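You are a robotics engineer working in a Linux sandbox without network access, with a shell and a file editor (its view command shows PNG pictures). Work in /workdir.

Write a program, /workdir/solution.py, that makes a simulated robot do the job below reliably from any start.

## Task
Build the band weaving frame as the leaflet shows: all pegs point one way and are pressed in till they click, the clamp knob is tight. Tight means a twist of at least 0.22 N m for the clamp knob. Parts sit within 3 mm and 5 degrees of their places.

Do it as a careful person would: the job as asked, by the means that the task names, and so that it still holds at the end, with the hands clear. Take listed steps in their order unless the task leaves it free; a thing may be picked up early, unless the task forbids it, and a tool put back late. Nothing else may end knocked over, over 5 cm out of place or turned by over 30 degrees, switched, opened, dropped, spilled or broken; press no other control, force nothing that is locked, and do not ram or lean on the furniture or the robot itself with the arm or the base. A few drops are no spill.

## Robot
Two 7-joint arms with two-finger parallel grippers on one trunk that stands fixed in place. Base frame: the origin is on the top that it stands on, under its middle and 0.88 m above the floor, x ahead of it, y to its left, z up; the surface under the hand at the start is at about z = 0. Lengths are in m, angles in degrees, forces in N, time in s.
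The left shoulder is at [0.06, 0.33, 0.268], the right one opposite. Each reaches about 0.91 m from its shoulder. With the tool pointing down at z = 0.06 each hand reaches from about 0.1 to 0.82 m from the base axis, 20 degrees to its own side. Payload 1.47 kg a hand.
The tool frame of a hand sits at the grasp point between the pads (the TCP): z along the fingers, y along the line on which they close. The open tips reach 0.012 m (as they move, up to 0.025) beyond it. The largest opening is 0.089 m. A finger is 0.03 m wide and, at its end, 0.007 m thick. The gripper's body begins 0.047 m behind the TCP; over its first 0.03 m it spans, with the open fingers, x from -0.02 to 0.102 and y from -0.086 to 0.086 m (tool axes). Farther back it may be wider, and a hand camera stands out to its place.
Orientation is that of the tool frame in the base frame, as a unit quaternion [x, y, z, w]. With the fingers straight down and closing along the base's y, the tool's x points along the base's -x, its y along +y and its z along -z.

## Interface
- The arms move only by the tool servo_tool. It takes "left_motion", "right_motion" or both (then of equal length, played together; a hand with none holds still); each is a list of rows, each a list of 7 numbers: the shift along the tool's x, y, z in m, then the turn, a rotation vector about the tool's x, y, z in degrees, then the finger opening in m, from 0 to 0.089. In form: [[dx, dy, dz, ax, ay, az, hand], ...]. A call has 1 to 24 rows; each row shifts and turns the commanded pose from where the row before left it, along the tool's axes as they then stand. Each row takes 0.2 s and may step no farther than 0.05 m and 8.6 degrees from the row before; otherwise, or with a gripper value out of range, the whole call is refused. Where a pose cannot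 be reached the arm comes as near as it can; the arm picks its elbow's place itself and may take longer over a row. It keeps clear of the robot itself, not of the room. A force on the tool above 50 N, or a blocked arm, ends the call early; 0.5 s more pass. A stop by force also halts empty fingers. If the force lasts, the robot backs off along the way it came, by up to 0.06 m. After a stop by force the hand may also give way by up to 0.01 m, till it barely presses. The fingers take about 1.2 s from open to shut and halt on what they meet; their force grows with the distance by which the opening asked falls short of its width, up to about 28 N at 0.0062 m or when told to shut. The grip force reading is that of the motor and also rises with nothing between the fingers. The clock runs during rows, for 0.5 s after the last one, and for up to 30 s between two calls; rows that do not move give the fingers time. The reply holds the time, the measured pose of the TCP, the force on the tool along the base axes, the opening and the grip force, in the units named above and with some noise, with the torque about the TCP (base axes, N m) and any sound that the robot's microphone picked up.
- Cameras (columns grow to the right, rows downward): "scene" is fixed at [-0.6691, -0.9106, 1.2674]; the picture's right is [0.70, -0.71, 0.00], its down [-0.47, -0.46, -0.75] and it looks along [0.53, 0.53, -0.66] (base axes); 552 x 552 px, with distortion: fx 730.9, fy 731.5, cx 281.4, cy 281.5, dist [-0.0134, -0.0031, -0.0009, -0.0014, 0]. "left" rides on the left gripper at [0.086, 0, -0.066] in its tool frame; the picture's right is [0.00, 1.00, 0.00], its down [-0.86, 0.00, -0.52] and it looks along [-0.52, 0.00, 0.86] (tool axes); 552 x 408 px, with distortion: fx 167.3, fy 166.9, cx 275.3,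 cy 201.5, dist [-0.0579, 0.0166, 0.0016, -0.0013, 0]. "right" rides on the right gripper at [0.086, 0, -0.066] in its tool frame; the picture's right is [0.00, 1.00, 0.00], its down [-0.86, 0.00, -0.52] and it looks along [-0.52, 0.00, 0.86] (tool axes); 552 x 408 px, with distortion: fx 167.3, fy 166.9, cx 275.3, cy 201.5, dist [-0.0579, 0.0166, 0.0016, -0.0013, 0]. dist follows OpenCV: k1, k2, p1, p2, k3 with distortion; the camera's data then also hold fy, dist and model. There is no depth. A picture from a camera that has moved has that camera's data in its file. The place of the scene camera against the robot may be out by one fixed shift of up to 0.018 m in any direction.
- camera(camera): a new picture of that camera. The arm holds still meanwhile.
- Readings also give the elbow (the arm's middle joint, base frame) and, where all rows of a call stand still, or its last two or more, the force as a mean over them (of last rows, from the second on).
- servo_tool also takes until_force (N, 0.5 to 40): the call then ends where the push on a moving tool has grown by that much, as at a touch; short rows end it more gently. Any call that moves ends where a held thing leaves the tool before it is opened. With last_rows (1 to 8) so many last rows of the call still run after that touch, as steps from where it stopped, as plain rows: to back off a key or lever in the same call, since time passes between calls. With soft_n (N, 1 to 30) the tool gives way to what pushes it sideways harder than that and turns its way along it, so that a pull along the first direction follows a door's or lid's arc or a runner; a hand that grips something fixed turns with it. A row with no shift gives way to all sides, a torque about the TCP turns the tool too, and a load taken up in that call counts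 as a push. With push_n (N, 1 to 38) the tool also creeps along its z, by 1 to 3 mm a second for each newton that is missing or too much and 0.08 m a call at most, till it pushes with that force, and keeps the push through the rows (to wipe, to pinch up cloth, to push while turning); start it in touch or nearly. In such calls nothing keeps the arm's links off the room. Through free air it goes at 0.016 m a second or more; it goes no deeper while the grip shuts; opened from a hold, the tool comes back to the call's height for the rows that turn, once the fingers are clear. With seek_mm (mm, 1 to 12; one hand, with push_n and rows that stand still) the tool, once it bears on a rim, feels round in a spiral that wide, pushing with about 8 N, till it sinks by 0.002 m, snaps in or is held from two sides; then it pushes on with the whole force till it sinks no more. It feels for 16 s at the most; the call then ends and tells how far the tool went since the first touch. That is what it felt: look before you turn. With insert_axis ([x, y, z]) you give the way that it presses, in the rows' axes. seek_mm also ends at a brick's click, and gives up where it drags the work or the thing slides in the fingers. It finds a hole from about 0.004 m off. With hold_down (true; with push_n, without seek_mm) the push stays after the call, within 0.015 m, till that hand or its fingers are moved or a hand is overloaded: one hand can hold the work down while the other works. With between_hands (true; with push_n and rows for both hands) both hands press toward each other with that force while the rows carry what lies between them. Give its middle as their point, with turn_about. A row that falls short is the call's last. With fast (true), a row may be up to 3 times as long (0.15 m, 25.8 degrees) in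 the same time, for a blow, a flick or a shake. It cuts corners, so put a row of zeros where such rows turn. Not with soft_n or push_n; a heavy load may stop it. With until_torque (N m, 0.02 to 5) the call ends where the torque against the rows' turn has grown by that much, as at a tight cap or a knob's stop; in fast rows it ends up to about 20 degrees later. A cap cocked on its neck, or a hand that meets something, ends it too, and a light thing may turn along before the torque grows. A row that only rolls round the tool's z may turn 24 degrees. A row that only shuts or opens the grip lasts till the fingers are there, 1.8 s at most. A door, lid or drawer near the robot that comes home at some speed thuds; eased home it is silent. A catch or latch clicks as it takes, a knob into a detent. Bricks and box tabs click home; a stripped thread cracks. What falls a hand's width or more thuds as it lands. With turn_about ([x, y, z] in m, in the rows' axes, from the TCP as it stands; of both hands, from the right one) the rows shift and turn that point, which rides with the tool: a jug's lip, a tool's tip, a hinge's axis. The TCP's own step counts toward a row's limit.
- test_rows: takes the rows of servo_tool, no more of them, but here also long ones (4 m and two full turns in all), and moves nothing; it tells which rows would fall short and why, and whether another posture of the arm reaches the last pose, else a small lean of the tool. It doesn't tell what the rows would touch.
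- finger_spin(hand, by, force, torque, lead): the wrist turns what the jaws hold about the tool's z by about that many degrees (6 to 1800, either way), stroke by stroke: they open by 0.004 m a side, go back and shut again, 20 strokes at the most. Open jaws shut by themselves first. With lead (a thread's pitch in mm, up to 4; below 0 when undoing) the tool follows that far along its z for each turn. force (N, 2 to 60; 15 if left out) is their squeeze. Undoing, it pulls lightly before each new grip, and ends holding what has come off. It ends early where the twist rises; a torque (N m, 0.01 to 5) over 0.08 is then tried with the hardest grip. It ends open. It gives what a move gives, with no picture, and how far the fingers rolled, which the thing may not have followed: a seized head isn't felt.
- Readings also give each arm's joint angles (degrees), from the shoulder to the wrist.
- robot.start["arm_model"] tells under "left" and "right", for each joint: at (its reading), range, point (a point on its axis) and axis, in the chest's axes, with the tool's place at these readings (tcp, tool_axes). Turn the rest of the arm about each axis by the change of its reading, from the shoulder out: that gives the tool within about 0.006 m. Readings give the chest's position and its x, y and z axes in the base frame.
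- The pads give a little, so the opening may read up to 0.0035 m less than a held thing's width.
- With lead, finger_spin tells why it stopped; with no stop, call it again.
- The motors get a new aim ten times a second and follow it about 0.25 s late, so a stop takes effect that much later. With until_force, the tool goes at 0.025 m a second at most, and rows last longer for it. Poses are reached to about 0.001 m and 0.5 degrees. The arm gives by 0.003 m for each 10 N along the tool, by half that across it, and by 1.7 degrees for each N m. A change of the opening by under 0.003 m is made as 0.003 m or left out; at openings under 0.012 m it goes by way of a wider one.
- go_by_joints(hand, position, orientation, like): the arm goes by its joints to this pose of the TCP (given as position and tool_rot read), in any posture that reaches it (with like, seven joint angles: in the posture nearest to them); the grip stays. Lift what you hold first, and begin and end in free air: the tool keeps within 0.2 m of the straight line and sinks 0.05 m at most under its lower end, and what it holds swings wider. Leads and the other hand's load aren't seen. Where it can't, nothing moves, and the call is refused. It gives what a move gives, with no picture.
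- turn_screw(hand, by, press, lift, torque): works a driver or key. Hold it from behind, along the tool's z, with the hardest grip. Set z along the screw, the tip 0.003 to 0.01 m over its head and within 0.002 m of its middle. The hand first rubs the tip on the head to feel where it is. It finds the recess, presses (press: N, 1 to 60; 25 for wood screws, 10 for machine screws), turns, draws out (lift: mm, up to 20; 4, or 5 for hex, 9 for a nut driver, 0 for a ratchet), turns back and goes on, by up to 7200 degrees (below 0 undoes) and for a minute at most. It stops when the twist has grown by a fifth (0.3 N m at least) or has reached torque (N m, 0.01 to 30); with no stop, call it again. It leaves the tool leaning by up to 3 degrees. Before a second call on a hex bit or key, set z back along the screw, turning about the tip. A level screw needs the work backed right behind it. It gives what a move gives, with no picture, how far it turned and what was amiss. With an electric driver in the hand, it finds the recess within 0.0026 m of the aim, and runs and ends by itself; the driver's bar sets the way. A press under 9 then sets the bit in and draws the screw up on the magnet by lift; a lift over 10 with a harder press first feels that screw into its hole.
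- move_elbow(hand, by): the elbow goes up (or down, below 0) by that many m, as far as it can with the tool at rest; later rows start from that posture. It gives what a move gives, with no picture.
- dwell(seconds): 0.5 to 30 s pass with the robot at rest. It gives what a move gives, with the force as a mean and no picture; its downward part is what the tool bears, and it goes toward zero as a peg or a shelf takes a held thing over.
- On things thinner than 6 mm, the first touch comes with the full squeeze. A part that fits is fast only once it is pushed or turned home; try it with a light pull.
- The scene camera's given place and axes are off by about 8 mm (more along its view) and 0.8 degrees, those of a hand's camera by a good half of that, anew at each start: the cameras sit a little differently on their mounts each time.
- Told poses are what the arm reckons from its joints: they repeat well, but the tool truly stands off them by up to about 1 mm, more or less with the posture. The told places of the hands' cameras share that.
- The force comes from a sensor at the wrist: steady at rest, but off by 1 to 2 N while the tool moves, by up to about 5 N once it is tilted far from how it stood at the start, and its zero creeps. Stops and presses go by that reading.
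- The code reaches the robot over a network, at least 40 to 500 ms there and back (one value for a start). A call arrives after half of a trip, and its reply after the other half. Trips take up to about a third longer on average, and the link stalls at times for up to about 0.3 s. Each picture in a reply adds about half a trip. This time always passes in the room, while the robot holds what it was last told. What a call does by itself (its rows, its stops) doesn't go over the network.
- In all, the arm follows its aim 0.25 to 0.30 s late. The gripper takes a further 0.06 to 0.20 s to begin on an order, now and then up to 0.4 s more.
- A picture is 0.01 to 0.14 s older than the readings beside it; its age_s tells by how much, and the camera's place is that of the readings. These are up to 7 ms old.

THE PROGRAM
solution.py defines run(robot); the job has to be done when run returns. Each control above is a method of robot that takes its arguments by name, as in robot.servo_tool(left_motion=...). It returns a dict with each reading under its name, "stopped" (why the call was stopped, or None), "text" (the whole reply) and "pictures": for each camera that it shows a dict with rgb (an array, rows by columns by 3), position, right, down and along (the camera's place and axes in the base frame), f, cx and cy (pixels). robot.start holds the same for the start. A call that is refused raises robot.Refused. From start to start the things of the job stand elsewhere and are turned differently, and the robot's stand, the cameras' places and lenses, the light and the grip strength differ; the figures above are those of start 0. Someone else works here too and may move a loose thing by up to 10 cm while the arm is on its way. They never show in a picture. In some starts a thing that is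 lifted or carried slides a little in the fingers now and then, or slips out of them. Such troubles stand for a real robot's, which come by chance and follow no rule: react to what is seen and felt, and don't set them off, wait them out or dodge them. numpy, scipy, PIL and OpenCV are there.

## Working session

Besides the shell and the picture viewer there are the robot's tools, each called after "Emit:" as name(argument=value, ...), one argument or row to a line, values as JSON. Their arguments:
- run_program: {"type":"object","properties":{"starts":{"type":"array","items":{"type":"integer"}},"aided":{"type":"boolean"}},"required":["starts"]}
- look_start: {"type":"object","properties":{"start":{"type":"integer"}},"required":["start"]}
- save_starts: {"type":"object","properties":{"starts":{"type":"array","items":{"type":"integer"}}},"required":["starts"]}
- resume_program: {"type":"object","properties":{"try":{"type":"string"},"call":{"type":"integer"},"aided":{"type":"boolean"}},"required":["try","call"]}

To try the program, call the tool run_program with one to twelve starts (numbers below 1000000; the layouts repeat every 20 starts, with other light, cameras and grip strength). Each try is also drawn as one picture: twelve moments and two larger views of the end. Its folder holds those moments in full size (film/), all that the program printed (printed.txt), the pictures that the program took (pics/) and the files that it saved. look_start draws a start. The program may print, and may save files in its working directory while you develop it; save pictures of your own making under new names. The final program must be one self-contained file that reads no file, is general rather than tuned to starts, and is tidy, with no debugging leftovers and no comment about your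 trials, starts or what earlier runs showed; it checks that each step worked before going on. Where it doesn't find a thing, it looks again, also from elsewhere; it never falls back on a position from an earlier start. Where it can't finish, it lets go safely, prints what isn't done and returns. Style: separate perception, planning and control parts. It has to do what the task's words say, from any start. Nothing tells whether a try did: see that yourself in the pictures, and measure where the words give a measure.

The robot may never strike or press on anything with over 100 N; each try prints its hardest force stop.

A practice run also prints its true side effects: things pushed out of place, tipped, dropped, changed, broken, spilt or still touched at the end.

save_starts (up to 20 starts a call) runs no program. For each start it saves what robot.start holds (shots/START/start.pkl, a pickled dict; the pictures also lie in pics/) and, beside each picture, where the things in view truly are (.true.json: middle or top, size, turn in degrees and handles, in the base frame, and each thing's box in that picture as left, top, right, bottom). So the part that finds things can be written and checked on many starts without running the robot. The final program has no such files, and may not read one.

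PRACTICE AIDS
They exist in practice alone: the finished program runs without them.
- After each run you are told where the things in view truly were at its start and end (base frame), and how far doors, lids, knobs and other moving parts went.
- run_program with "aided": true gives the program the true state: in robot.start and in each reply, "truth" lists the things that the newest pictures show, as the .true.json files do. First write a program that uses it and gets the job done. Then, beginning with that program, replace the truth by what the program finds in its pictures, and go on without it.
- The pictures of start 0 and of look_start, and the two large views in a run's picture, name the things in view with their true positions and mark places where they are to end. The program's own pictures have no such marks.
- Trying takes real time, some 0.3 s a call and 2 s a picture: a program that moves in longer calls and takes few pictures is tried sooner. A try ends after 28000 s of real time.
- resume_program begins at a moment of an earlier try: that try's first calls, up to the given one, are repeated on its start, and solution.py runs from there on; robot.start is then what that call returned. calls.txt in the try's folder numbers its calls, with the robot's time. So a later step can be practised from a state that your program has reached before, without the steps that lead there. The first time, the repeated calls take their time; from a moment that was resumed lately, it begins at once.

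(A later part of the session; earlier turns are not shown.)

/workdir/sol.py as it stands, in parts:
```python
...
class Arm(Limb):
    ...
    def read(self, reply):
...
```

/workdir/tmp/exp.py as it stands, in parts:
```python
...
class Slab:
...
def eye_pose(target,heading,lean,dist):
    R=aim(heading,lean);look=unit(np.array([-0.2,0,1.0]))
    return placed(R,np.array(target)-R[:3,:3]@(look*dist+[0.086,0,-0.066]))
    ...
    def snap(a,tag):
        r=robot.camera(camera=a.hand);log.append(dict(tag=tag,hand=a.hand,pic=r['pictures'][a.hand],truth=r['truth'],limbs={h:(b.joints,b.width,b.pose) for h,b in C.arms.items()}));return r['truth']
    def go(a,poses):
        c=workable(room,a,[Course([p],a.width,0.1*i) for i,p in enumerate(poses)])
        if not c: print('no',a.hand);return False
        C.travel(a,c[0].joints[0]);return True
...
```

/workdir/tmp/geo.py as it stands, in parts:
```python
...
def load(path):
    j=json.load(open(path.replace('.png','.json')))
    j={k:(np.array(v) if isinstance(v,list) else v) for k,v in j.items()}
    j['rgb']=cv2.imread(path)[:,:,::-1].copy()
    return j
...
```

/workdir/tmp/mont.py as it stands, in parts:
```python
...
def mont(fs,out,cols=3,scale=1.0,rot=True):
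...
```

```bash
cd /workdir && cat src/20_parts.py src/30_body.py
```

```text
# ======================================================================================
# The parts. Each has its axes as in the built frame: x along the rail from the stud to
# the tall post, y from the pegs' heads to the posts, z up.
# ======================================================================================

RAIL_Y, RAIL_TOP, PLATE_TOP = 0.042, 0.0615, 0.0215
STUD_X, STUD_TOP = -0.125, 0.106
MORTISE_X = {'short post': -0.02, 'tall post': 0.115}
MORTISE_DEPTH = 0.032
POST_LENGTH = {'short post': 0.18, 'tall post': 0.215}
HOLES = {'short post': (0.058, 0.108, 0.158), 'tall post': (0.055, 0.101, 0.147, 0.193)}
POST_FACE = 0.01
PEG_END, TENON = 0.047, 0.014
BLOCK_HEIGHT, WASHER_HEIGHT, KNOB_HEIGHT = 0.024, 0.003, 0.02
TRAY_TOP = 0.008
CRADLES = [(-0.116 + 0.046 * k, y, 0.0245) for y, count in ((0.06, 4), (-0.06, 3))
           for k in range(count)]
BLOCK_REST, WASHER_STAND = (0.0944, 0.0755, 0.026), (0.0345, -0.0695, 0.017)


def line(a, b, step=0.008):
    """Points along a straight edge, each with the edge's direction."""
    a, b = np.array(a, float), np.array(b, float)
    count = int(np.clip(np.linalg.norm(b - a) / step, 3, 16))
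    share = (np.arange(count)[:, None] + 1) / (count + 1)
    return np.hstack([a + share * (b - a), np.tile(unit(b - a), (count, 1))])


def outline(corners):
    return np.vstack([line(a, b) for a, b in zip(corners, corners[1:] + corners[:1])])


def ring(centre, axis, radius, count=12):
    first = unit(np.cross(axis, (0.3, 0.5, 0.8)))
    second = np.cross(axis, first)
    angle = np.arange(count)[:, None] * 2 * np.pi / count
    return np.hstack([centre + radius * (np.cos(angle) * first + np.sin(angle) * second),
                      np.cos(angle) * second - np.sin(angle) * first])


def prism(profile, half_length):
    """The edges of a (y, z) profile drawn out along x."""
    ends = [outline([(x, y, z) for y, z in profile]) for x in (-half_length, half_length)]
    return np.vstack(ends + [line((-half_length, y, z), (half_length, y, z)) for y, z in profile])


def slab(half_length, y0, y1, z0, z1):
    return prism([(y0, z0), (y1, z0), (y1, z1), (y0, z1)], half_length)


class Shape:
    """Solid boxes (low, high), solid rods (start, end, radius) and the edges that show."""

    def __init__(self, name, boxes=(), rods=(), edges=(), holes=(), skin=()):
        self.name = name
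        self.boxes = [np.array(box, float) for box in boxes]
        self.rods = [(np.array(a, float), np.array(b, float), radius) for a, b, radius in rods]
        self.holes = np.array([centre for centre, _, _ in holes], float).reshape(-1, 3)
        rims = [ring(np.array(centre), axis, radius, 10) for centre, axis, radius in holes]
        self.edges = np.vstack([np.zeros((0, 6)), *edges, *rims])
        self.skin = list(skin)
        self.solids = list(self.boxes)
        for a, b, radius in self.rods:
            girth = radius * (1 - abs(unit(b - a)))
            self.solids.append(np.array([np.minimum(a, b) - girth, np.maximum(a, b) + girth]))
        self.low, self.high = np.min(self.solids, (0, 1)), np.max(self.solids, (0, 1))
        self.middle = (self.low + self.high) / 2
        self.corners = grid(*zip(self.low, self.high))
        balls = []
        for low, high in self.solids:
            radius = float(np.clip(min(high - low) / 2, 0.003, 0.011))
            centres = grid(*(spaced(lo + radius, hi - radius, 0.02) if hi - lo > 2.1 * radius
                             else [(lo + hi) / 2] for lo, hi in zip(low, high)))
            balls.append(np.c_[centres, np.full(len(centres), radius)])
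        self.balls = np.vstack(balls)


def post_shape(name):
    length = POST_LENGTH[name]
    return Shape(name, boxes=[((-.018, -POST_FACE, 0), (.018, POST_FACE, length))],
                 edges=[slab(.018, -POST_FACE, POST_FACE, 0, length)],
                 holes=[((0, -POST_FACE, z), (0, 1, 0), .0062) for z in HOLES[name]])


def peg_shape(name):
    shoulder = (0, PEG_END - TENON, 0)
    return Shape(name, rods=[((0, -PEG_END, 0), shoulder, .008), (shoulder, (0, PEG_END, 0), .006)])


BASE = Shape(
    'base',
    boxes=[((-.16, -.065, 0), (.16, .065, PLATE_TOP)), ((-.16, .023, 0), (.16, .061, RAIL_TOP))],
    rods=[((STUD_X, RAIL_Y, RAIL_TOP), (STUD_X, RAIL_Y, STUD_TOP), .004)],
    edges=[prism([(-.065, 0), (.065, 0), (.065, PLATE_TOP), (.061, PLATE_TOP), (.061, RAIL_TOP),
                  (.023, RAIL_TOP), (.023, PLATE_TOP), (-.065, PLATE_TOP)], .16)]
    + [outline([(x + dx * .0184, RAIL_Y + dy * .0103, RAIL_TOP)
                for dx, dy in ((-1, -1), (1, -1), (1, 1), (-1, 1))]) for x in MORTISE_X.values()])
POSTS = {name: post_shape(name) for name in POST_LENGTH}
WARP_PEG, DARK_PEG = peg_shape('warp peg'), peg_shape('dark peg')
BLOCK = Shape(
    'tension block',
    boxes=[((-.018, -.0265, 0), (.018, .0265, BLOCK_HEIGHT)),
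           ((-.018, -.0265, -.014), (.018, -.02, 0)), ((-.018, .02, -.014), (.018, .0265, 0))],
    rods=[((0, -.0895, .012), (0, -.0265, .012), .008)],
    edges=[prism([(-.0265, -.014), (-.02, -.014), (-.02, 0), (.02, 0), (.02, -.014), (.0265, -.014),
                  (.0265, BLOCK_HEIGHT), (-.0265, BLOCK_HEIGHT)], .018)],
    holes=[((0, 0, BLOCK_HEIGHT), UP, .0045)])
WASHER = Shape('washer', rods=[((0, 0, 0), (0, 0, WASHER_HEIGHT), .0125)],
               holes=[((0, 0, WASHER_HEIGHT), UP, .0045)])
KNOB = Shape('clamp knob', rods=[((0, 0, .007), (0, 0, KNOB_HEIGHT), .0165), ((0, 0, 0), (0, 0, .007), .01)],
             holes=[((0, 0, KNOB_HEIGHT), UP, .004)])
TRAY = Shape(
    'tray',
    boxes=[((-.139, -.11, 0), (.139, .11, TRAY_TOP)),
           (np.add(BLOCK_REST, (-.022, -.012, -.018)), np.add(BLOCK_REST, (.022, .012, 0))),
           (np.add(WASHER_STAND, (-.007, -.007, -.009)), np.add(WASHER_STAND, (.007, .007, 0)))]
    + [((x - .013, y + dy - .003, TRAY_TOP), (x + .013, y + dy + .003, .023))
       for x, y, _ in CRADLES for dy in (-.026, .02)],
    edges=[outline([(x * .139, y * .11, TRAY_TOP) for x, y in ((-1, -1), (1, -1), (1, 1), (-1, 1))])])

# The leaflet's card leans back; its z runs up the card.
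LEAFLET_LEAN = turn('x', -30)
LEAFLET = Shape('leaflet', boxes=[((-.21, 0, 0), (.21, .03, .306))],
                edges=[outline([(-.21, 0, 0), (.21, 0, 0), (.21, 0, .306), (-.21, 0, .306)])])

# Where each part belongs, from the base or, for a peg, from its post.
POST_SEAT = {name: shift(x, RAIL_Y, RAIL_TOP - MORTISE_DEPTH) for name, x in MORTISE_X.items()}
BLOCK_SEAT = shift(STUD_X, RAIL_Y, RAIL_TOP)
WASHER_SEAT = BLOCK_SEAT @ shift(0, 0, BLOCK_HEIGHT)
KNOB_SEAT = WASHER_SEAT @ shift(0, 0, WASHER_HEIGHT)


def peg_seat(height):
    return shift(0, TENON - POST_FACE - PEG_END, height)


@dataclass(eq=False)
class Thing:
    """A thing in the room; one that rides on a carrier has its pose from that."""
    shape: Shape
    offset: np.ndarray
    carrier: object = None

    @property
    def pose(self):
        return self.offset if self.carrier is None else self.carrier.pose @ self.offset

    def put(self, pose, carrier=None):
        self.carrier = carrier
        self.offset = pose if carrier is None else inverse(carrier.pose) @ pose

    @property
    def middle(self):
        return apply(self.pose, self.shape.middle)


# ======================================================================================
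# The robot's body: kinematics, and balls (x, y, z, radius) that enclose it
# ======================================================================================

HANDS = ('left', 'right')
WIDEST = 0.089

FOLDED = (0, 0, 0, 180, 0, 0, 0)
JOINT_MARGIN = np.array([8, 6, 8, 4, 6, 6, 6], float)

# Link number, then the ball about the right shoulder in the folded posture.
LINK_BALLS = np.array([
    (0, 0, 0, -.255, .064), (0, 0, 0, -.21, .052), (0, 0, 0, -.17, .052), (0, 0, 0, -.13, .052),
    (1, 0, 0, -.07, .055), (1, 0, 0, 0, .06), (1, 0, .04, 0, .056),
    (2, 0, .08, 0, .054), (2, 0, .075, .05, .052), (2, 0, .075, .1, .048), (2, 0, .02, .11, .054),
    (2, 0, 0, .16, .052),
    (3, 0, 0, .21, .05), (3, .025, 0, .255, .05), (3, .052, 0, .293, .054),
    (4, .052, -.06, .293, .052), (4, .1, -.06, .26, .05), (4, .12, -.025, .215, .05),
    (4, .13, 0, .15, .048),
    (5, .13, 0, .1, .046), (5, .13, -.03, .05, .044), (5, .13, -.055, 0, .042),
    (5, .13, -.06, -.055, .044),
    (6, .13, 0, -.05, .048), (6, .168, 0, -.05, .045), (6, .206, 0, -.04, .044),
    (6, .206, 0, -.075, .042), (6, .206, 0, -.105, .041),
    (7, .206, 0, -.135, .041)])

# The stand between the arms.
STAND_BALLS = np.array(
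    [(0, 0, .02, .062), (0.01, 0, .07, .05), (.05, 0, .09, .035)]
    + [(-.17 * s, 0, .11 + .61 * s, .04) for s in np.linspace(0, 1, 15)]
    + [(-.15, y, z, .12) for y in (-.05, .05) for z in (.78, .9)])

HOUSING_BALLS = np.vstack([
    np.c_[grid((-.015, 0, .015), spaced(-.04, .04, .016), (-.058, -.076)), np.full(36, .013)],
    np.c_[grid((-.015, .015), (-.03, 0, .03), (-.1, -.125)), np.full(12, .023)],
    [(-.044, y, z, .016) for y in (-.007, .007) for z in (-.09, -.108)],
    [(x, y, z, .012) for x, z in ((.097, -.074), (.102, -.084), (.082, -.084), (.086, -.092))
     for y in (-.006, .006)],
    [(.068, 0, -.101, .009), (.052, 0, -.112, .009), (0, .047, -.165, .012),
     (0, -.047, -.165, .012)]])


def finger_reach(width):
    """How far the finger tips lie beyond the TCP at this opening."""
    return 0.055 * np.sqrt(1 - (width / 0.11 - 0.164) ** 2) - 0.030


def finger_balls(width):
    tip, pad = finger_reach(width), width / 2
    elbow = np.array([0.048 + 0.36 * width, -0.039 - 3.4 * width ** 2])
    root = np.array([pad + 0.018, tip - 0.05])
    one = [(x, pad + .0035, tip - z, .0037) for x in (-.011, -.004, .004, .011)
           for z in (.0037, .011)]
    one += [(x, pad + .0065, tip - z, .007) for x in (-.008, .008) for z in (.02, .03, .04)]
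    one += [(x, *root, .011) for x in (-.006, .006)]
    one += [(0, *(root + (elbow - root) * share), .009) for share in (0.5, 1.0)]
    one += [(0, (elbow[0] + .045) / 2, (elbow[1] - .085) / 2, .01)]
    return np.vstack([one, np.array(one) * (1, -1, 1, 1)])


class Chain:
    """One arm's kinematics, from the model that the robot tells; joints in degrees."""

    def __init__(self, start, hand):
        model = start['arm_model'][hand]
        chest = np.array(start['chest axes']).T
        self.hand = hand
        self.low, self.high = np.array(model['range'], float).T
        self.zero = np.array(model['at'], float)
        self.points = np.array(model['point']) @ chest.T + start['chest position']
        self.axes = unit(np.array(model['axis']) @ chest.T)
        self.tool = shift(chest @ model['tcp'] + start['chest position'])
        self.tool[:3, :3] = Rotation.from_matrix(chest @ np.array(model['tool_axes']).T).as_matrix()
        self.shoulder = self.points[0]
        self.sense = np.sign(self.axes[0, 2])
        self.links = LINK_BALLS[:, 0].astype(int)
        at_zero = np.linalg.inv(self.frames(FOLDED)[0])[self.links]
        centres = LINK_BALLS[:, 1:4] * (1, self.sense, 1) + self.shoulder
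        self.centres = np.einsum('nij,nj->ni', at_zero[:, :3, :3], centres) + at_zero[:, :3, 3]
        self.radii = LINK_BALLS[:, 4]

    def frames(self, joints):
        """How each link (0 is the foot) has moved from the told posture."""
        angles = np.radians(np.atleast_2d(joints) - self.zero)[..., None, None]
        cross = np.cross(np.eye(3), self.axes[:, None])
        steps = np.tile(np.eye(4), angles.shape[:2] + (1, 1))
        steps[..., :3, :3] += np.sin(angles) * cross + (1 - np.cos(angles)) * (cross @ cross)
        steps[..., :3, 3] = self.points - np.einsum('njab,jb->nja', steps[..., :3, :3], self.points)
        frames = [np.broadcast_to(np.eye(4), steps[:, 0].shape)]
        for joint in range(7):
            frames.append(frames[-1] @ steps[:, joint])
        return np.stack(frames, 1)

    def pose(self, joints):
        return self.frames(joints)[0, 7] @ self.tool

    def body(self, joints):
        """The middles of the link balls and the tool's pose, for each posture."""
        frames = self.frames(joints)
        own = frames[:, self.links]
        centres = np.einsum('nkij,kj->nki', own[..., :3, :3], self.centres) + own[..., :3, 3]
        return centres, frames[:, 7] @ self.tool

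    def solve(self, poses, joints, settle=True):
        """Joints for each pose from its seed, and whether they reach it.

        With settle, the elbow also drifts up over the line from the shoulder to the wrist.
        """
        joints = np.array(joints, float)
        low, high = self.low + JOINT_MARGIN, self.high - JOINT_MARGIN
        error = np.ones(len(joints))
        busy = np.arange(len(joints))
        for step in range(45):
            q, goal = joints[busy], poses[busy]
            frames = self.frames(q)
            tool = frames[:, 7] @ self.tool
            axes = np.einsum('njab,jb->nja', frames[:, :7, :3, :3], self.axes)
            points = np.einsum('njab,jb->nja', frames[:, :7, :3, :3], self.points) + frames[:, :7, :3, 3]
            twist = Rotation.from_matrix(goal[:, :3, :3] @ tool[:, :3, :3].transpose(0, 2, 1)).as_rotvec()
            miss = np.hstack([goal[:, :3, 3] - tool[:, :3, 3], 0.3 * twist])
            error[busy] = abs(miss).max(1)
            jacobian = np.concatenate([np.cross(axes, tool[:, None, :3, 3] - points), 0.3 * axes], 2)
            drift = np.zeros_like(q)
            if settle and step < 20:
                drift[:, 2] = -0.3 * np.radians(q[:, 2])
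            for _ in range(2):
                rest = miss - np.einsum('nja,nj->na', jacobian, drift)
                normal = jacobian.transpose(0, 2, 1) @ jacobian + 3e-4 * np.eye(6)
                move = drift + (jacobian @ np.linalg.solve(normal, rest[..., None]))[..., 0]
                free = ~(((q <= low) & (move < 0)) | ((q >= high) & (move > 0)))
                jacobian, drift = jacobian * free[..., None], drift * free
            move /= np.maximum(1, abs(move).max(1, keepdims=True) / 0.4)
            joints[busy] = np.clip(q + np.degrees(move), low, high)
            if not settle or step >= 20:
                busy = busy[error[busy] > 1e-4]
            if not len(busy):
                break
        return joints, error < 5e-4

    def seeds(self, pose):
        """Postures to start from: the elbow up, the wrist bent either way."""
        wrist = apply(pose, (0, 0, -0.247)) - self.shoulder
        first = self.sense * heading_of(wrist)
        return [(first, -10, 0, 125, fifth, sixth, last)
                for fifth, sixth in ((0, 65), (70, 70), (-70, 70), (150, -50), (-150, -50))
                for last in (-110, 0, 110)]
```

```bash
cd /workdir && cat src/50_planning.py src/60_control.py tmp/exp.py
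```

```text
# ======================================================================================
# Planning
# ======================================================================================

TRAVEL_GAP = 0.014
JOINT_WEIGHT = np.array([1, 1, 0.7, 0.8, 0.5, 0.5, 0.3])


@dataclass(eq=False)
class Limb:
    """What the planner knows of an arm; what it holds rides on it."""
    chain: Chain
    joints: np.ndarray
    width: float
    pose: np.ndarray

    @property
    def hand(self):
        return self.chain.hand

    def balls(self):
        centres, tool = self.chain.body(self.joints)
        hand = np.vstack([HOUSING_BALLS, finger_balls(self.width)])
        return np.vstack([np.c_[centres[0], self.chain.radii],
                          np.c_[apply(tool[0], hand[:, :3]), hand[:, 3]]])


class Room:
    """All that stands in the way: things, the clutter about them, and the robot."""

    def __init__(self, limbs):
        self.limbs = limbs
        self.things = []
        self.clutter = None

    def standing(self):
        return [thing for thing in self.things if not isinstance(thing.carrier, Limb)]

    def held_by(self, limb):
        return next((thing for thing in self.things if thing.carrier is limb), None)

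    def gap(self, centres, radii, things, cluttered=True):
        """The least gap from each set of balls to the table, the clutter and the things."""
        gaps = centres[..., 2] - radii
        if self.clutter is not None and cluttered:
            gaps = np.minimum(gaps, self.clutter.gap(centres) - radii)
        radii = np.broadcast_to(radii, gaps.shape)
        for thing in things:
            local = apply(inverse(thing.pose), centres)
            near = box_distance(local, thing.shape.low, thing.shape.high) - radii < 0.04
            if near.any():
                inside = np.min([box_distance(local[near], *solid) for solid in thing.shape.solids], 0)
                gaps[near] = np.minimum(gaps[near], inside - radii[near])
        return np.minimum(gaps.min(-1), 0.04)

    def hand_gap(self, tools, width, load=None, touched=(), without=()):
        """The gap around a hand at these poses; its fingers may meet the touched things."""
        things = [thing for thing in self.standing() if thing not in without]
        others = [thing for thing in things if thing not in touched]
        sets = [(HOUSING_BALLS + (0, 0, 0, 0.002), things), (finger_balls(width), others)]
        if load is not None:
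            sets.append((load, others))
        return np.min([self.gap(spread(tools, balls), balls[:, 3], among) for balls, among in sets], 0)

    def arm_gap(self, limb, joints, width, load=None, without=(), partner=None):
        """The gap around an arm's links, and from its hand and load to the robot."""
        centres, tools = limb.chain.body(joints)
        links, radii = limb.chain.links, limb.chain.radii
        things = [thing for thing in self.standing() if thing not in without]
        gaps = self.gap(centres[:, links > 2], radii[links > 2] + 0.004, things)
        hand = np.vstack([HOUSING_BALLS[::3], HOUSING_BALLS[48:], finger_balls(width)[::2]]
                         + ([] if load is None else [load]))
        hand_centres = spread(tools, hand)
        if partner is None:
            partner = next(other for other in self.limbs.values() if other is not limb)
        fixed = np.vstack([STAND_BALLS, partner.balls()])
        moving = np.concatenate([centres[:, links > 1], hand_centres], 1)
        pairs = [(moving, np.r_[radii[links > 1], hand[:, 3]], fixed[None, :, :3], fixed[:, 3] + 0.004),
                 (centres[:, links > 4], radii[links > 4] - 0.012, centres[:, links < 3], radii[links < 3]),
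                 (hand_centres, hand[:, 3], centres[:, links < 6], radii[links < 6])]
        for a, a_radii, b, b_radii in pairs:
            square = (a * a).sum(-1)[:, :, None] + (b * b).sum(-1)[:, None] - 2 * a @ b.transpose(0, 2, 1)
            apart = np.sqrt(np.maximum(square, 0)) - a_radii[:, None] - b_radii
            gaps = np.minimum(gaps, apart.min((1, 2)))
        return gaps


def spread(tools, balls):
    return np.einsum('nij,kj->nki', tools[:, :3, :3], balls[:, :3]) + tools[:, None, :3, 3]


def load_balls(shape, grip):
    """A held part's balls in the tool's frame; grip is the tool's pose in the part's."""
    return np.c_[apply(inverse(grip), shape.balls[:, :3]), shape.balls[:, 3]]


@dataclass(eq=False)
class Course:
    """A hand's straight way from a hover pose in free air to its work, the last pose."""
    poses: list
    width: float
    cost: float = 0.0
    load: np.ndarray = None
    grip: np.ndarray = None
    limb: Limb = None
    joints: np.ndarray = None


def posture_cost(chain, joints):
    """Higher near the joints' ends, with the elbow aside and with the wrist bent back."""
    slack = np.minimum(joints - chain.low, chain.high - joints) - JOINT_MARGIN
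    cramped = np.maximum(0, 1 - slack / (25, 25, 25, 8, 25, 15, 20)) ** 2
    return (0.6 * cramped.sum(-1) + 0.3 * (joints[..., 2] / 60) ** 2 + 0.1 * (joints[..., 4] / 90) ** 2
            + 0.7 * np.clip((20 - joints[..., 5]) / 20, 0, 1))


def workable(room, limb, courses, touched=(), without=(), partner=None):
    """Those of the courses that the arm can follow clear of everything, cheapest first."""
    chain, kept = limb.chain, []
    for course in courses:
        poses = np.array(course.poses)
        span = np.linalg.norm(poses[:, :3, 3] - 0.247 * poses[:, :3, 2] - chain.shoulder, axis=1)
        if span.max() > 0.73 or span.min() < 0.12:
            continue
        if room.hand_gap(poses, course.width, course.load, touched, without).min() < 0:
            continue
        hovers = np.array([shift(0, 0, rise) @ poses[0] for rise in np.arange(0, 0.17, 0.02)])
        gaps = room.hand_gap(hovers, course.width, course.load, (), without)
        first = int(np.argmax(gaps >= TRAVEL_GAP))
        if gaps[first] >= TRAVEL_GAP and gaps[:first + 1].min() > 0:
            kept.append(replace(course, poses=[hovers[first], *course.poses]))
    if not kept:
        return []
    seeds = np.array([chain.seeds(course.poses[-1]) for course in kept])
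    owner = np.repeat(np.arange(len(kept)), seeds.shape[1])
    poses = np.array([course.poses for course in kept])
    joints, reached = chain.solve(poses[owner, -1], seeds.reshape(-1, 7))
    _, distinct = np.unique(np.c_[owner, np.round(joints / 20)][reached], axis=0, return_index=True)
    owner, track = owner[reached][distinct], joints[reached][distinct][:, None]
    for k in range(poses.shape[1] - 2, -1, -1):
        if len(owner):
            joints, reached = chain.solve(poses[owner, k], track[:, 0], settle=False)
            reached &= abs(joints - track[:, 0]).max(1) < 45
            owner, track = owner[reached], np.concatenate([joints[:, None], track], 1)[reached]
    found = []
    for index in np.unique(owner):
        course, tracks = kept[index], track[owner == index]
        gaps = room.arm_gap(limb, tracks.reshape(-1, 7), course.width, course.load, without, partner)
        gaps = gaps.reshape(len(tracks), -1)
        costs = posture_cost(chain, tracks).max(1) + 0.6 * np.maximum(0, 1 - gaps.min(1) / 0.03)
        costs[(gaps.min(1) < 0.003) | (gaps[:, 0] < 0.008)] = np.inf
        if np.isfinite(costs.min()):
            found.append(replace(course, limb=limb, joints=tracks[costs.argmin()],
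                                 cost=course.cost + costs.min()))
    return sorted(found, key=lambda course: course.cost)


def plan_path(room, limb, goal, rng, barred=()):
    """Postures that lead from the arm's own to the goal, by a roadmap checked as it is used."""
    chain, held = limb.chain, room.held_by(limb)
    load = None if held is None else load_balls(held.shape, inverse(held.offset))
    width = limb.width

    def gaps(joints):
        tools = chain.frames(joints)[:, 7] @ chain.tool
        return np.minimum(room.hand_gap(tools, width, load), room.arm_gap(limb, joints, width, load))

    ends = np.array([limb.joints, goal])
    end_gaps = gaps(ends)

    def clear(joints):
        away = abs(joints[:, None] - ends).max(2)
        return gaps(joints) >= np.minimum(0.028, (end_gaps - 0.004 + 0.0007 * away).min(1))

    def passable(a, b):
        steps = np.linspace(a, b, int(np.linalg.norm((b - a) * JOINT_WEIGHT) / 1.5) + 3)
        return (not any(abs(steps - posture).max(1).min() < 8 for posture in barred)
                and clear(steps[::5]).all() and clear(steps).all())

    if passable(*ends):
        return [ends[1]]
    rises = (0.05, 0.12, 0.2)
    raised, reached = chain.solve(np.array([shift(0, 0, rise) @ chain.pose(end) for end in ends for rise in rises]),
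                                  np.repeat(ends, len(rises), 0), settle=False)
    for scatter, count in ((15, 40), (30, 80), (55, 160)):
        nodes = ends[0] + rng.uniform(size=(count, 1)) * (ends[1] - ends[0])
        nodes += rng.normal(size=(count, 7)) * scatter + (0, -scatter / 2, 0, -scatter / 2, 0, scatter / 2, 0)
        nodes = np.vstack([raised[reached], np.clip(nodes, chain.low + 10, chain.high - 10)])
        nodes = np.vstack([ends, nodes[clear(nodes)]])
        lengths = np.linalg.norm((nodes[:, None] - nodes) * JOINT_WEIGHT, axis=2) + 10
        lengths[0, 1] = lengths[1, 0] = 0
        proven = set()
        for _ in range(150):
            _, before = dijkstra(lengths, indices=1, return_predecessors=True)
            if before[0] < 0:
                break
            way = [0]
            while way[-1] != 1:
                way.append(before[way[-1]])
            for a, b in zip(way, way[1:]):
                if (a, b) not in proven and not passable(nodes[a], nodes[b]):
                    lengths[a, b] = lengths[b, a] = 0
                    break
                proven.add((a, b))
            else:
                return list(nodes[way[1:]])
    raise Trouble(f'the {limb.hand} arm finds no clear way')


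# ======================================================================================
# Control
# ======================================================================================

class Lost(Trouble):
    """What a hand held is no longer in it."""


class Arm(Limb):
    """An arm with its newest readings and the opening last asked of its fingers."""

    def __init__(self, start, hand):
        super().__init__(Chain(start, hand), None, None, None)
        self.read(start)
        self.opening = min(self.width, WIDEST)

    def read(self, reply):
        hand = self.hand
        self.joints = np.array(reply[f'{hand}_joint angles'], float)
        self.width = float(np.clip(reply[f'{hand}_width'], 0, WIDEST))
        self.pose = shift(reply[f'{hand}_position'])
        self.pose[:3, :3] = Rotation.from_quat(reply[f'{hand}_tool_rot']).as_matrix()
        self.force = np.array(reply.get(f'{hand}_mean force', reply[f'{hand}_ft_force']), float)
        self.torque = np.array(reply[f'{hand}_wrist_torque'], float)

    def rows_to(self, goal, step, turn_step=7.0):
        count = int(max(gap_between(self.pose, goal) / step, angle_between(self.pose, goal) / turn_step)) + 1
        poses = [blend(self.pose, goal, k / count) for k in range(count + 1)]
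        return [self.row(a[:3, :3].T @ (b[:3, 3] - a[:3, 3]), np.degrees(turn_between(a, b)))
                for a, b in zip(poses, poses[1:])]

    def row(self, move=(0, 0, 0), twist=(0, 0, 0)):
        return [float(value) for value in (*move, *twist, self.opening)]

    def row_along(self, move):
        """A row that shifts the hand by a vector in the base's axes."""
        return self.row(self.pose[:3, :3].T @ move)


class Control:
    """Moves the arms and keeps the room's picture of them up to date."""

    def __init__(self, robot):
        self.robot = robot
        self.arms = {hand: Arm(robot.start, hand) for hand in HANDS}
        self.room = Room(self.arms)
        self.rng = np.random.default_rng(0)
        self.stopped, self.heard = None, ''

    def call(self, name, **arguments):
        reply = getattr(self.robot, name)(**arguments)
        for arm in self.arms.values():
            arm.read(reply)
        self.stopped = reply['stopped']
        self.heard += ' '.join(text for text in reply['text'].split('\n') if text.startswith('heard'))
        for arm in self.arms.values():
            held = self.room.held_by(arm)
            if held is not None and arm.width < 0.008:
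                held.put(held.pose)
                raise Lost(f'the {held.shape.name} slipped out of the {arm.hand} hand')
        return reply

    def servo(self, motions, **options):
        """Plays rows, given by arm; True if they all ran."""
        length = max(map(len, motions.values()))
        motions = {f'{arm.hand}_motion': rows + [arm.row()] * (length - len(rows))
                   for arm, rows in motions.items()}
        for first in range(0, length, 24):
            self.call('servo_tool', **{name: rows[first:first + 24] for name, rows in motions.items()}, **options)
            if self.stopped:
                return False
        return True

    def rest(self, arm, rows=3):
        self.servo({arm: [arm.row()] * rows})

    def move(self, arm, goal, step=0.015, within=0.003):
        """Straight to a pose through free air."""
        for _ in range(4):
            if not self.servo({arm: arm.rows_to(goal, step) + [arm.row()]}):
                raise Trouble(f'the {arm.hand} hand was stopped: {self.stopped}')
            if gap_between(arm.pose, goal) < within and angle_between(arm.pose, goal) < 0.4 + 300 * within:
                return
        if gap_between(arm.pose, goal) > within + 0.002:
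            raise Trouble(f'the {arm.hand} hand does not get to its pose')

    def feel(self, arm, goal, force, step=0.003):
        """Straight toward a pose till the push grows by the force; True if it got there."""
        return self.servo({arm: arm.rows_to(goal, step) + [arm.row()]}, until_force=force)

    def fingers(self, arm, opening):
        arm.opening = opening
        self.rest(arm, 3)

    def travel(self, arm, goal):
        """By the joints to a posture, round everything that is known."""
        barred = []
        for _ in range(6):
            for posture in plan_path(self.room, arm, goal, self.rng, barred):
                refused = self.swing(arm, posture)
                if refused is not None:
                    break
            else:
                return
            if abs(refused - goal).max() < 10:
                break
            barred.append(refused)
        raise Trouble(f'the {arm.hand} arm is refused its way')

    def swing(self, arm, goal):
        """Along a straight line of the joints; gives the posture that was refused, if any."""
        start = arm.joints
        count = int(abs((goal - start) * (1, 1, 1, 1, 1, 1, 0.6)).max() / 35) + 1
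        for posture in np.linspace(start, goal, count + 1)[1:]:
            pose = arm.chain.pose(posture)
            try:
                self.call('go_by_joints', hand=arm.hand, position=pose[:3, 3].tolist(), like=posture.tolist(),
                          orientation=Rotation.from_matrix(pose[:3, :3]).as_quat().tolist())
            except self.robot.Refused:
                return posture
            if self.stopped:
                raise Trouble(f'the {arm.hand} arm was stopped: {self.stopped}')
        return None

import pickle
class Slab:
    def __init__(s,h): s.h=h
    def gap(s,c): return c[...,2]-s.h
def eye_pose(target,heading,lean,dist):
    R=aim(heading,lean);look=unit(np.array([-0.2,0,1.0]))
    return placed(R,np.array(target)-R[:3,:3]@(look*dist+[0.086,0,-0.066]))
def run(robot):
    C=Control(robot);room=C.room;room.clutter=Slab(0.29);log=[]
    L,R=C.arms['left'],C.arms['right']
    def snap(a,tag):
        r=robot.camera(camera=a.hand);log.append(dict(tag=tag,hand=a.hand,pic=r['pictures'][a.hand],truth=r['truth'],limbs={h:(b.joints,b.width,b.pose) for h,b in C.arms.items()}));return r['truth']
    def go(a,poses):
        c=workable(room,a,[Course([p],a.width,0.1*i) for i,p in enumerate(poses)])
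        if not c: print('no',a.hand);return False
        C.travel(a,c[0].joints[0]);return True
    for h,a in C.arms.items(): log.append(dict(tag='start',hand=h,pic=robot.start['pictures'][h],truth=robot.start['truth'],limbs={h:(b.joints,b.width,b.pose) for h,b in C.arms.items()}))
    park=lambda a: go(a,[shift(0.27,-a.chain.sense*0.58,0.38)@aim(-a.chain.sense*30)])
    T=[]
    park(L)
    for y in (0.0,-0.36):
        go(R,[eye_pose((0.27,y,0),0,-11,0.43)]);T+=snap(R,'survey')
    park(R)
    for y in (0.48,0.15):
        go(L,[eye_pose((0.27,y,0),0,-11,0.43)]);T+=snap(L,'survey')
    c=np.array([t for t in T if 'base' in t['name']][0]['centre']);room.clutter=Slab(0.11)
    lf=[t for t in T if 'leaflet' in t['name']][0]['centre']
    room.things.append(Thing(LEAFLET,flat(0.435,lf[1],0,-90)@LEAFLET_LEAN))
    for a in (L,R):
        for h,lean,d in ((-75,-11,0.21),(0,20,0.24),(0,-30,0.2),(75,-11,0.21)):
            if go(a,[eye_pose(c*[1,1,0.6],h+dh,lean*k,d) for dh in (0,15,-15) for k in (1,0.5)]): snap(a,'cal')
        park(a)
    pickle.dump(log,open('log.pkl','wb'))
```

```bash
cd /workdir && python3 - <<'E'
s=open('tmp/exp.py').read()
s=s.replace("    T=[]\n","    T=list(robot.start['truth'])\n")
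s=s.replace("""        park(a)
    pickle""","""        if a is L:
            tc=np.array([t for t in T if 'board' in t['name']][0]['centre'])
            for h,lean,d in ((0,-11,0.26),(-60,-11,0.2)):
                if go(a,[eye_pose(tc*[1,1,0.6],h+dh,lean*k,d) for dh in (0,15,-15) for k in (1,0.5)]): snap(a,'tray')
        else:
            pc=np.mean([t['centre'] for t in T if 'post' in t['name']],0)
            for h,lean,d in ((0,-11,0.24),(60,-11,0.2)):
                if go(a,[eye_pose(pc*[1,1,0.6],h+dh,lean*k,d) for dh in (0,15,-15) for k in (1,0.5)]): snap(a,'posts')
        park(a)
    pickle""")
open('tmp/exp.py','w').write(s)
E
cat src/[0-9]*.py > sol.py; cat sol.py tmp/exp.py > solution.py; cat tmp/geo.py tmp/meas.py tmp/lay.py tmp/mont.py
```

```text
import numpy as np, cv2, json
def load(path):
    j=json.load(open(path.replace('.png','.json')))
    j={k:(np.array(v) if isinstance(v,list) else v) for k,v in j.items()}
    j['rgb']=cv2.imread(path)[:,:,::-1].copy()
    return j
def project(c,P):
    P=np.asarray(P,float); d=P-c['position']
    z=d@c['along']; x=d@c['right']/z; y=d@c['down']/z
    k1,k2,p1,p2,k3=c['dist']; r2=x*x+y*y
    s=1+k1*r2+k2*r2*r2+k3*r2**3
    xd=x*s+2*p1*x*y+p2*(r2+2*x*x); yd=y*s+p1*(r2+2*y*y)+2*p2*x*y
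    return np.stack([c['f']*xd+c['cx'],c['fy']*yd+c['cy']],-1)
def ray(c,uv):
    uv=np.asarray(uv,float); sh=uv.shape
    K=np.array([[c['f'],0,c['cx']],[0,c['fy'],c['cy']],[0,0,1]])
    n=cv2.undistortPointsIter(uv.reshape(-1,1,2),K,np.array(c['dist'],float),None,None,(3,50,1e-9)).reshape(sh)
    d=n[...,:1]*c['right']+n[...,1:]*c['down']+c['along']
    return d/np.linalg.norm(d,axis=-1,keepdims=True)
def onz(c,uv,z):
    d=ray(c,uv); t=(z-c['position'][2])/d[...,2]
    return c['position']+t[...,None]*d
def tri(cs,uvs):
    A=np.zeros((3,3));b=np.zeros(3)
    for c,uv in zip(cs,uvs):
        d=ray(c,uv); M=np.eye(3)-np.outer(d,d); A+=M;b+=M@c['position']
    return np.linalg.solve(A,b)
def rectify(c,o,u,v,nu,nv,res):
    a,b=np.meshgrid(np.arange(nu)*res,np.arange(nv)*res)
    P=np.asarray(o)+a[...,None]*np.asarray(u)+b[...,None]*np.asarray(v)
    uv=project(c,P).astype(np.float32)
    bad=((P-c['position'])@c['along'])<=0.005
    uv[bad]=-10
    return cv2.remap(c['rgb'],uv[...,0],uv[...,1],cv2.INTER_CUBIC)
import sys,glob; sys.path.insert(0,'/workdir/tmp')
from geo import *
from scipy.spatial.transform import Rotation as Rot
from scipy.optimize import least_squares
from scipy.ndimage import map_coordinates
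def RZ(a): return Rot.from_euler('z',a,degrees=True).as_matrix()
def corr(c,d):
    c=dict(c); A=np.stack([c['right'],c['down'],c['along']],1)
    u,_,vt=np.linalg.svd(A);A=u@vt
    c['position']=c['position']+A@d[:3]; A=A@Rot.from_rotvec(d[3:]).as_matrix()
    c['right'],c['down'],c['along']=A.T
    return c
def seg(a,b,n=None,m=0.06):
    a=np.array(a,float);b=np.array(b,float)
    t=np.linspace(m,1-m,n or 12)[:,None]
    return a+t*(b-a),np.tile((b-a)/np.linalg.norm(b-a),(len(t),1))
def circ(c,ax,r,n=16):
    ax=np.array(ax,float); u=np.cross(ax,[0.3,0.5,0.81]);u/=np.linalg.norm(u);v=np.cross(ax,u)
    a=np.arange(n)[:,None]*2*np.pi/n
    return np.array(c)+r*(np.cos(a)*u+np.sin(a)*v),-np.sin(a)*u+np.cos(a)*v
def loop(ps,n=None): return [seg(ps[i],ps[(i+1)%len(ps)],n if n else None,0.12) for i in range(len(ps))]
def rect(x0,x1,y0,y1,z,n=None): return loop([(x0,y0,z),(x1,y0,z),(x1,y1,z),(x0,y1,z)],n)
def boxe(lo,hi,n=10):
    o=rect(lo[0],hi[0],lo[1],hi[1],hi[2],n)+rect(lo[0],hi[0],lo[1],hi[1],lo[2],n)
    for x in (lo[0],hi[0]):
        for y in (lo[1],hi[1]): o.append(seg((x,y,lo[2]),(x,y,hi[2]),4,0.2))
    return o
def sil(a,b,r,eye,n=8):
    a=np.array(a,float);b=np.array(b,float);ax=(b-a)/np.linalg.norm(b-a)
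    e=eye-a;e=e-ax*(e@ax);D=np.linalg.norm(e);e/=D;s=np.cross(ax,e);c=min(r/D,.99)
    return [seg(a+r*(c*e+k*np.sqrt(1-c*c)*s),b+r*(c*e+k*np.sqrt(1-c*c)*s),n,0.1) for k in(1,-1)]
def hidden(P,eye,boxes,eps=0.0004):
    h=np.zeros(len(P),bool);d=eye-P;d=np.where(abs(d)<1e-9,1e-9,d)
    for lo,hi in boxes:
        t0=(np.array(lo)+eps-P)/d;t1=(np.array(hi)-eps-P)/d
        a=np.minimum(t0,t1).max(1);b=np.maximum(t0,t1).min(1)
        h|=(a<b)&(b>0)&(a<1)
    return h
def gmask(uv):
    u,v=uv.T
    return (u<6)|(u>545)|(v<6)|(v>325)|((v>228)&((abs(abs(u-278)-88-(v-228)*0.62)<26+(v-228)*0.62)))
def search(img,uv,n,r):
    s=np.arange(-r-1,r+1.01,0.5)
    acc=0
    for k in(-1,0,1):
        t=np.stack([-n[:,1],n[:,0]],1)*k
        Q=uv[:,None]+t[:,None]+s[None,:,None]*n[:,None]
        acc=acc+np.stack([map_coordinates(img[...,ch],[Q[...,1],Q[...,0]],order=1,mode='nearest') for ch in range(3)],-1)/3
    g=np.linalg.norm(acc[:,2:]-acc[:,:-2],axis=-1);s=s[1:-1]
    k=np.clip((g*np.exp(-0.5*(s/r)**2)).argmax(1),1,len(s)-2);i=np.arange(len(k))
    for _ in range(2):
        k=np.clip(k+np.sign(g[i,k+1]-g[i,k-1]).astype(int)*(np.maximum(g[i,k+1],g[i,k-1])>g[i,k]),1,len(s)-2)
    a,b,c=g[i,k-1],g[i,k],g[i,k+1]
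    off=s[k]+0.25*(a-c)/np.minimum(a-2*b+c,-1e-6)
    return off,b*(b>=np.maximum(a,c))
def fit(cams,model,p,free,ranges=(8,6,4,3,2,2),minc=8,draw=None,show=()):
    # model(p,cam)-> list of (P,T,vis)
    p=dict(p)
    cal=['cx','cy','cz','rx','ry','rz']
    def cam(c,p): return corr(c,np.array([p[k] for k in cal]))
    def pts(c,p):
        cc=cam(c,p);o=model(p,cc)
        return cc,np.vstack([a[0] for a in o]),np.vstack([a[1] for a in o]),np.concatenate([a[2] for a in o])
    for r in ranges:
        obs=[]
        for c in cams:
            cc,P,T,vis=pts(c,p);uv=project(cc,P);t=project(cc,P+T*1e-4)-uv;t/=np.linalg.norm(t,axis=1,keepdims=True)+1e-12
            n=np.stack([t[:,1],-t[:,0]],1);d=P-cc['position']
            vis=vis&~gmask(uv)&(d@cc['along']>0.4*np.linalg.norm(d,axis=1))
            idx=np.nonzero(vis)[0]
            if len(idx)==0: obs.append((idx,uv[idx],n[idx]));continue
            off,g=search(c['rgb'].astype(np.float32),uv[idx],n[idx],r)
            ok=g>minc;idx=idx[ok]
            obs.append((idx,uv[idx]+off[ok,None]*n[idx],n[idx]))
        def res(x):
            q=dict(p);q.update(zip(free,x));o=[]
            for c,(idx,m,n) in zip(cams,obs):
                cc,P,_,_=pts(c,q);o.append(((project(cc,P[idx])-m)*n).sum(1))
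            return np.concatenate(o)
        s=least_squares(res,[p[k] for k in free],loss='cauchy',f_scale=r/5,x_scale='jac',max_nfev=6)
        p.update(zip(free,s.x))
    print('n',len(s.fun),'med',np.median(abs(s.fun)).round(3))
    print({k:round(float(p[k])*1e3,2) if not k.endswith('yaw') else round(float(p[k]),2) for k in free})
    if draw:
        ims=[]
        for k in show:
            c=cams[k];idx,m,n=obs[k];cc,P,T,vis=pts(c,p);uv=project(cc,P[vis])
            im=cv2.resize(c['rgb'][:330,:,::-1],None,fx=1.5,fy=1.5,interpolation=cv2.INTER_CUBIC)
            for u in uv:
                if abs(u).max()<2000: cv2.circle(im,tuple(np.round(((u+.5)*1.5-.5)*8).astype(int)),9,(255,0,0),-1,cv2.LINE_AA,3)
            ims.append(im)
        from mont import mont
        mont(ims,draw,2,rot=False)
    return p
def place(es,boxes,R,t,eye):
    el=R.T@(eye-t)
    return [(P@R.T+t,T@R.T,~hidden(P,el,boxes)) for P,T in es]
import json,pickle
import numpy as np
def things(i):
    out=[];seen=set()
    for c in ['scene','left','right']:
        for t in json.load(open(f'/workdir/shots/{i}/pics/000_{c}.true.json'))['things']:
            k=(t['name'],tuple(t.get('centre',t.get('top',[]))))
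            if k in seen: continue
            seen.add(k); out.append(t)
    return out
if __name__=='__main__':
  for i in range(20):
    s=pickle.load(open(f'shots/{i}/start.pkl','rb'))
    print('---',i,' L',s['left_position'],'R',s['right_position'],'scene',s['pictures']['scene']['position'], s['pictures']['left']['f'],s['pictures']['right']['f'])
    for t in things(i):
        if 'size' not in t: print('   ??',t); continue
        if t['name'] in('warp peg','mount board card','repair ticket','brass washer'): continue
        print('  ',t['name'],t['centre'],t['yaw'],t['tilt'])
import sys,glob,cv2,numpy as np
def mont(fs,out,cols=3,scale=1.0,rot=True):
    ims=[]
    for f in fs:
        im=cv2.imread(f) if isinstance(f,str) else f
        if rot and im.shape[0]==408: im=im[::-1,::-1].copy()
        if scale!=1: im=cv2.resize(im,None,fx=scale,fy=scale,interpolation=cv2.INTER_CUBIC)
        if isinstance(f,str): cv2.putText(im,f.split('/')[-1][:-4],(5,18),0,0.6,(0,255,255),2)
        ims.append(im)
    H=max(i.shape[0] for i in ims);W=max(i.shape[1] for i in ims)
    rows=(len(ims)+cols-1)//cols
    M=np.zeros((rows*H,cols*W,3),np.uint8)
    for k,im in enumerate(ims): M[k//cols*H:k//cols*H+im.shape[0],k%cols*W:k%cols*W+im.shape[1]]=im
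    cv2.imwrite(out,M)
if __name__=='__main__':
    mont(sys.argv[3:],sys.argv[1],int(sys.argv[2]),rot=False)
```

Emit:
run_program(
  starts=[0,1],
  aided=true,
)

```text
start 0: the program ran to its end; ended at 121 s after 75 calls; force stops 0; side effects: none; picture: runs/020_start0/film.png
truly, at the start (base frame, m): weaving frame base middle [0.266, -0.122, 0.053], turned 118.0 degrees; short frame post middle [0.244, -0.337, 0.01], turned -86.0 degrees; tall frame post middle [0.242, -0.415, 0.01], turned -99.0 degrees; tension block middle [0.319, 0.11, 0.027], turned -74.0 degrees; brass washer middle [0.21, 0.17, 0.019], turned -90.0 degrees; warp peg middle [0.221, 0.321, 0.024], turned -90.0 degrees; dark heddle peg middle [0.221, 0.275, 0.024], turned -90.0 degrees; warp peg middle [0.221, 0.229, 0.024], turned -90.0 degrees; warp peg middle [0.341, 0.321, 0.024], turned -90.0 degrees; warp peg middle [0.341, 0.275, 0.024], turned -90.0 degrees; warp peg middle [0.341, 0.229, 0.024], turned -90.0 degrees; warp peg middle [0.341, 0.183, 0.024], turned -90.0 degrees; clamp knob middle [0.21, 0.1, 0.018], turned -90.0 degrees; weaving frame leaflet middle [0.53, -0.055, 0.133], turned -90.0 degrees; mount board card middle [0.45, 0.32, 0.002], turned -90.0 degrees; repair ticket middle [0.43, 0.51, 0.001], turned -90.0 degrees
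truly, at the end (base frame, m): weaving frame base middle [0.266, -0.122, 0.053], turned 118.0 degrees; short frame post middle [0.244, -0.337, 0.01], turned -86.0 degrees; tall frame post middle [0.242, -0.415, 0.01], turned -99.0 degrees; tension block middle [0.319, 0.11, 0.027], turned -74.0 degrees; brass washer middle [0.21, 0.17, 0.019], turned -90.0 degrees; warp peg middle [0.221, 0.321, 0.024], turned -90.0 degrees; dark heddle peg middle [0.221, 0.275, 0.024], turned -90.0 degrees; warp peg middle [0.221, 0.229, 0.024], turned -90.0 degrees; warp peg middle [0.341, 0.321, 0.024], turned -90.0 degrees; warp peg middle [0.341, 0.275, 0.024], turned -90.0 degrees; warp peg middle [0.341, 0.229, 0.024], turned -90.0 degrees; warp peg middle [0.341, 0.183, 0.024], turned -90.0 degrees; clamp knob middle [0.21, 0.1, 0.018], turned -90.0 degrees; gummed tape dispenser lever middle [0.155, 0.672, 0.186], turned to -0.0 degrees (shut 0.0, open 65.0); gummed tape roll middle [0.25, 0.75, 0.109], turned -90.0 degrees; kitchen scale tare button middle [0.214, -0.625, 0.019], slid to -0.0 (shut 0.0, open 0.002)
truly, parts that move: stapler arm turns from 0 (shut) to 9 (open) degrees: -0 at the start, -0 to -0 on the way, -0 at the end; gummed tape dispenser lever turns from 0 (shut) to 65 (open) degrees: -0 at the start, -0 to -0 on the way, -0 at the end; kitchen scale tare button slides from 0 (shut) to 2 (open) mm: -0 at the start, -0 to -0 on the way, -0 at the end; packing table top center drawer slides from 0 (shut) to 288 (open) mm: 0 at the start, 0 to 0 on the way, 0 at the end

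start 1: the program ran to its end; ended at 93 s after 74 calls; force stops 0; side effects: none; picture: runs/020_start1/film.png
truly, at the start (base frame, m): weaving frame base middle [0.28, -0.025, 0.053], turned 82.0 degrees; short frame post middle [0.208, -0.236, 0.01], turned -83.0 degrees; tall frame post middle [0.275, -0.324, 0.01], turned -81.0 degrees; tension block middle [0.314, 0.216, 0.031], turned -89.0 degrees; brass washer middle [0.2, 0.274, 0.019], turned -89.0 degrees; warp peg middle [0.209, 0.425, 0.024], turned -89.0 degrees; dark heddle peg middle [0.209, 0.379, 0.024], turned -89.0 degrees; warp peg middle [0.21, 0.333, 0.024], turned -89.0 degrees; warp peg middle [0.329, 0.427, 0.024], turned -89.0 degrees; warp peg middle [0.329, 0.381, 0.024], turned -89.0 degrees; warp peg middle [0.33, 0.335, 0.024], turned -89.0 degrees; warp peg middle [0.331, 0.289, 0.024], turned -89.0 degrees; clamp knob middle [0.201, 0.204, 0.018], turned -89.0 degrees; weaving frame leaflet middle [0.53, 0.045, 0.133], turned -90.0 degrees; stapler arm middle [0.252, 0.497, 0.041], turned to -0.0 degrees (shut 0.0, open 9.0); mount board card middle [0.45, 0.42, 0.002], turned -90.0 degrees
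truly, at the end (base frame, m): weaving frame base middle [0.28, -0.025, 0.053], turned 82.0 degrees; short frame post middle [0.208, -0.236, 0.01], turned -83.0 degrees; tall frame post middle [0.275, -0.324, 0.01], turned -81.0 degrees; tension block middle [0.314, 0.216, 0.031], turned -89.0 degrees; brass washer middle [0.2, 0.274, 0.019], turned -89.0 degrees; warp peg middle [0.209, 0.425, 0.024], turned -89.0 degrees; dark heddle peg middle [0.209, 0.379, 0.024], turned -89.0 degrees; warp peg middle [0.21, 0.333, 0.024], turned -89.0 degrees; warp peg middle [0.329, 0.427, 0.024], turned -89.0 degrees; warp peg middle [0.329, 0.381, 0.024], turned -89.0 degrees; warp peg middle [0.33, 0.335, 0.024], turned -89.0 degrees; warp peg middle [0.331, 0.289, 0.024], turned -89.0 degrees; clamp knob middle [0.201, 0.204, 0.018], turned -89.0 degrees; gummed tape dispenser lever middle [0.155, 0.772, 0.186], turned to -0.0 degrees (shut 0.0, open 65.0); bag sealer plug middle [0.393, -0.67, 0.085], turned -90.0 degrees; stapler arm middle [0.252, 0.497, 0.041], turned to -0.0 degrees (shut 0.0, open 9.0)
truly, parts that move: stapler arm turns from 0 (shut) to 9 (open) degrees: -0 at the start, -0 to -0 on the way, -0 at the end; gummed tape dispenser lever turns from 0 (shut) to 65 (open) degrees: -0 at the start, -0 to -0 on the way, -0 at the end; kitchen scale tare button slides from 0 (shut) to 2 (open) mm: -0 at the start, -0 to -0 on the way, -0 at the end
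```

```bash
cd /workdir && cat runs/020_start0/printed.txt runs/020_start1/printed.txt; ls runs/020_start0 runs/020_start0/pics | head -60; python3 - <<'E'
import pickle,sys,cv2
sys.path.insert(0,'tmp')
from mont import mont
log=pickle.load(open('runs/020_start0/log.pkl','rb'))
print([(l['tag'],l['hand']) for l in log]); print(log[2]['pic'].keys())
mont([l['pic']['rgb'][:,:,::-1].copy() for l in log],'tmp/a.png',4,rot=False)
E
```

```text
runs/020_start0:
calls.txt
film
film.png
log.pkl
pics
printed.txt
solution.py

runs/020_start0/pics:
000_left.json
000_left.png
000_right.json
000_right.png
000_scene.json
000_scene.png
011_right.json
011_right.png
019_right.json
019_right.png
029_left.json
029_left.png
036_left.json
036_left.png
039_left.json
039_left.png
043_left.json
043_left.png
047_left.json
047_left.png
052_left.json
052_left.png
057_left.json
057_left.png
060_left.json
060_left.png
069_right.json
069_right.png
073_right.json
073_right.png
077_right.json
077_right.png
083_right.json
083_right.png
087_right.json
087_right.png
092_right.json
092_right.png
[('start', 'left'), ('start', 'right'), ('survey', 'right'), ('survey', 'right'), ('survey', 'left'), ('survey', 'left'), ('cal', 'left'), ('cal', 'left'), ('cal', 'left'), ('cal', 'left'), ('tray', 'left'), ('tray', 'left'), ('cal', 'right'), ('cal', 'right'), ('cal', 'right'), ('cal', 'right'), ('posts', 'right'), ('posts', 'right')]
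dict_keys(['position', 'right', 'down', 'along', 'f', 'cx', 'cy', 'fy', 'dist', 'model', 'age_s', 'rgb'])
```

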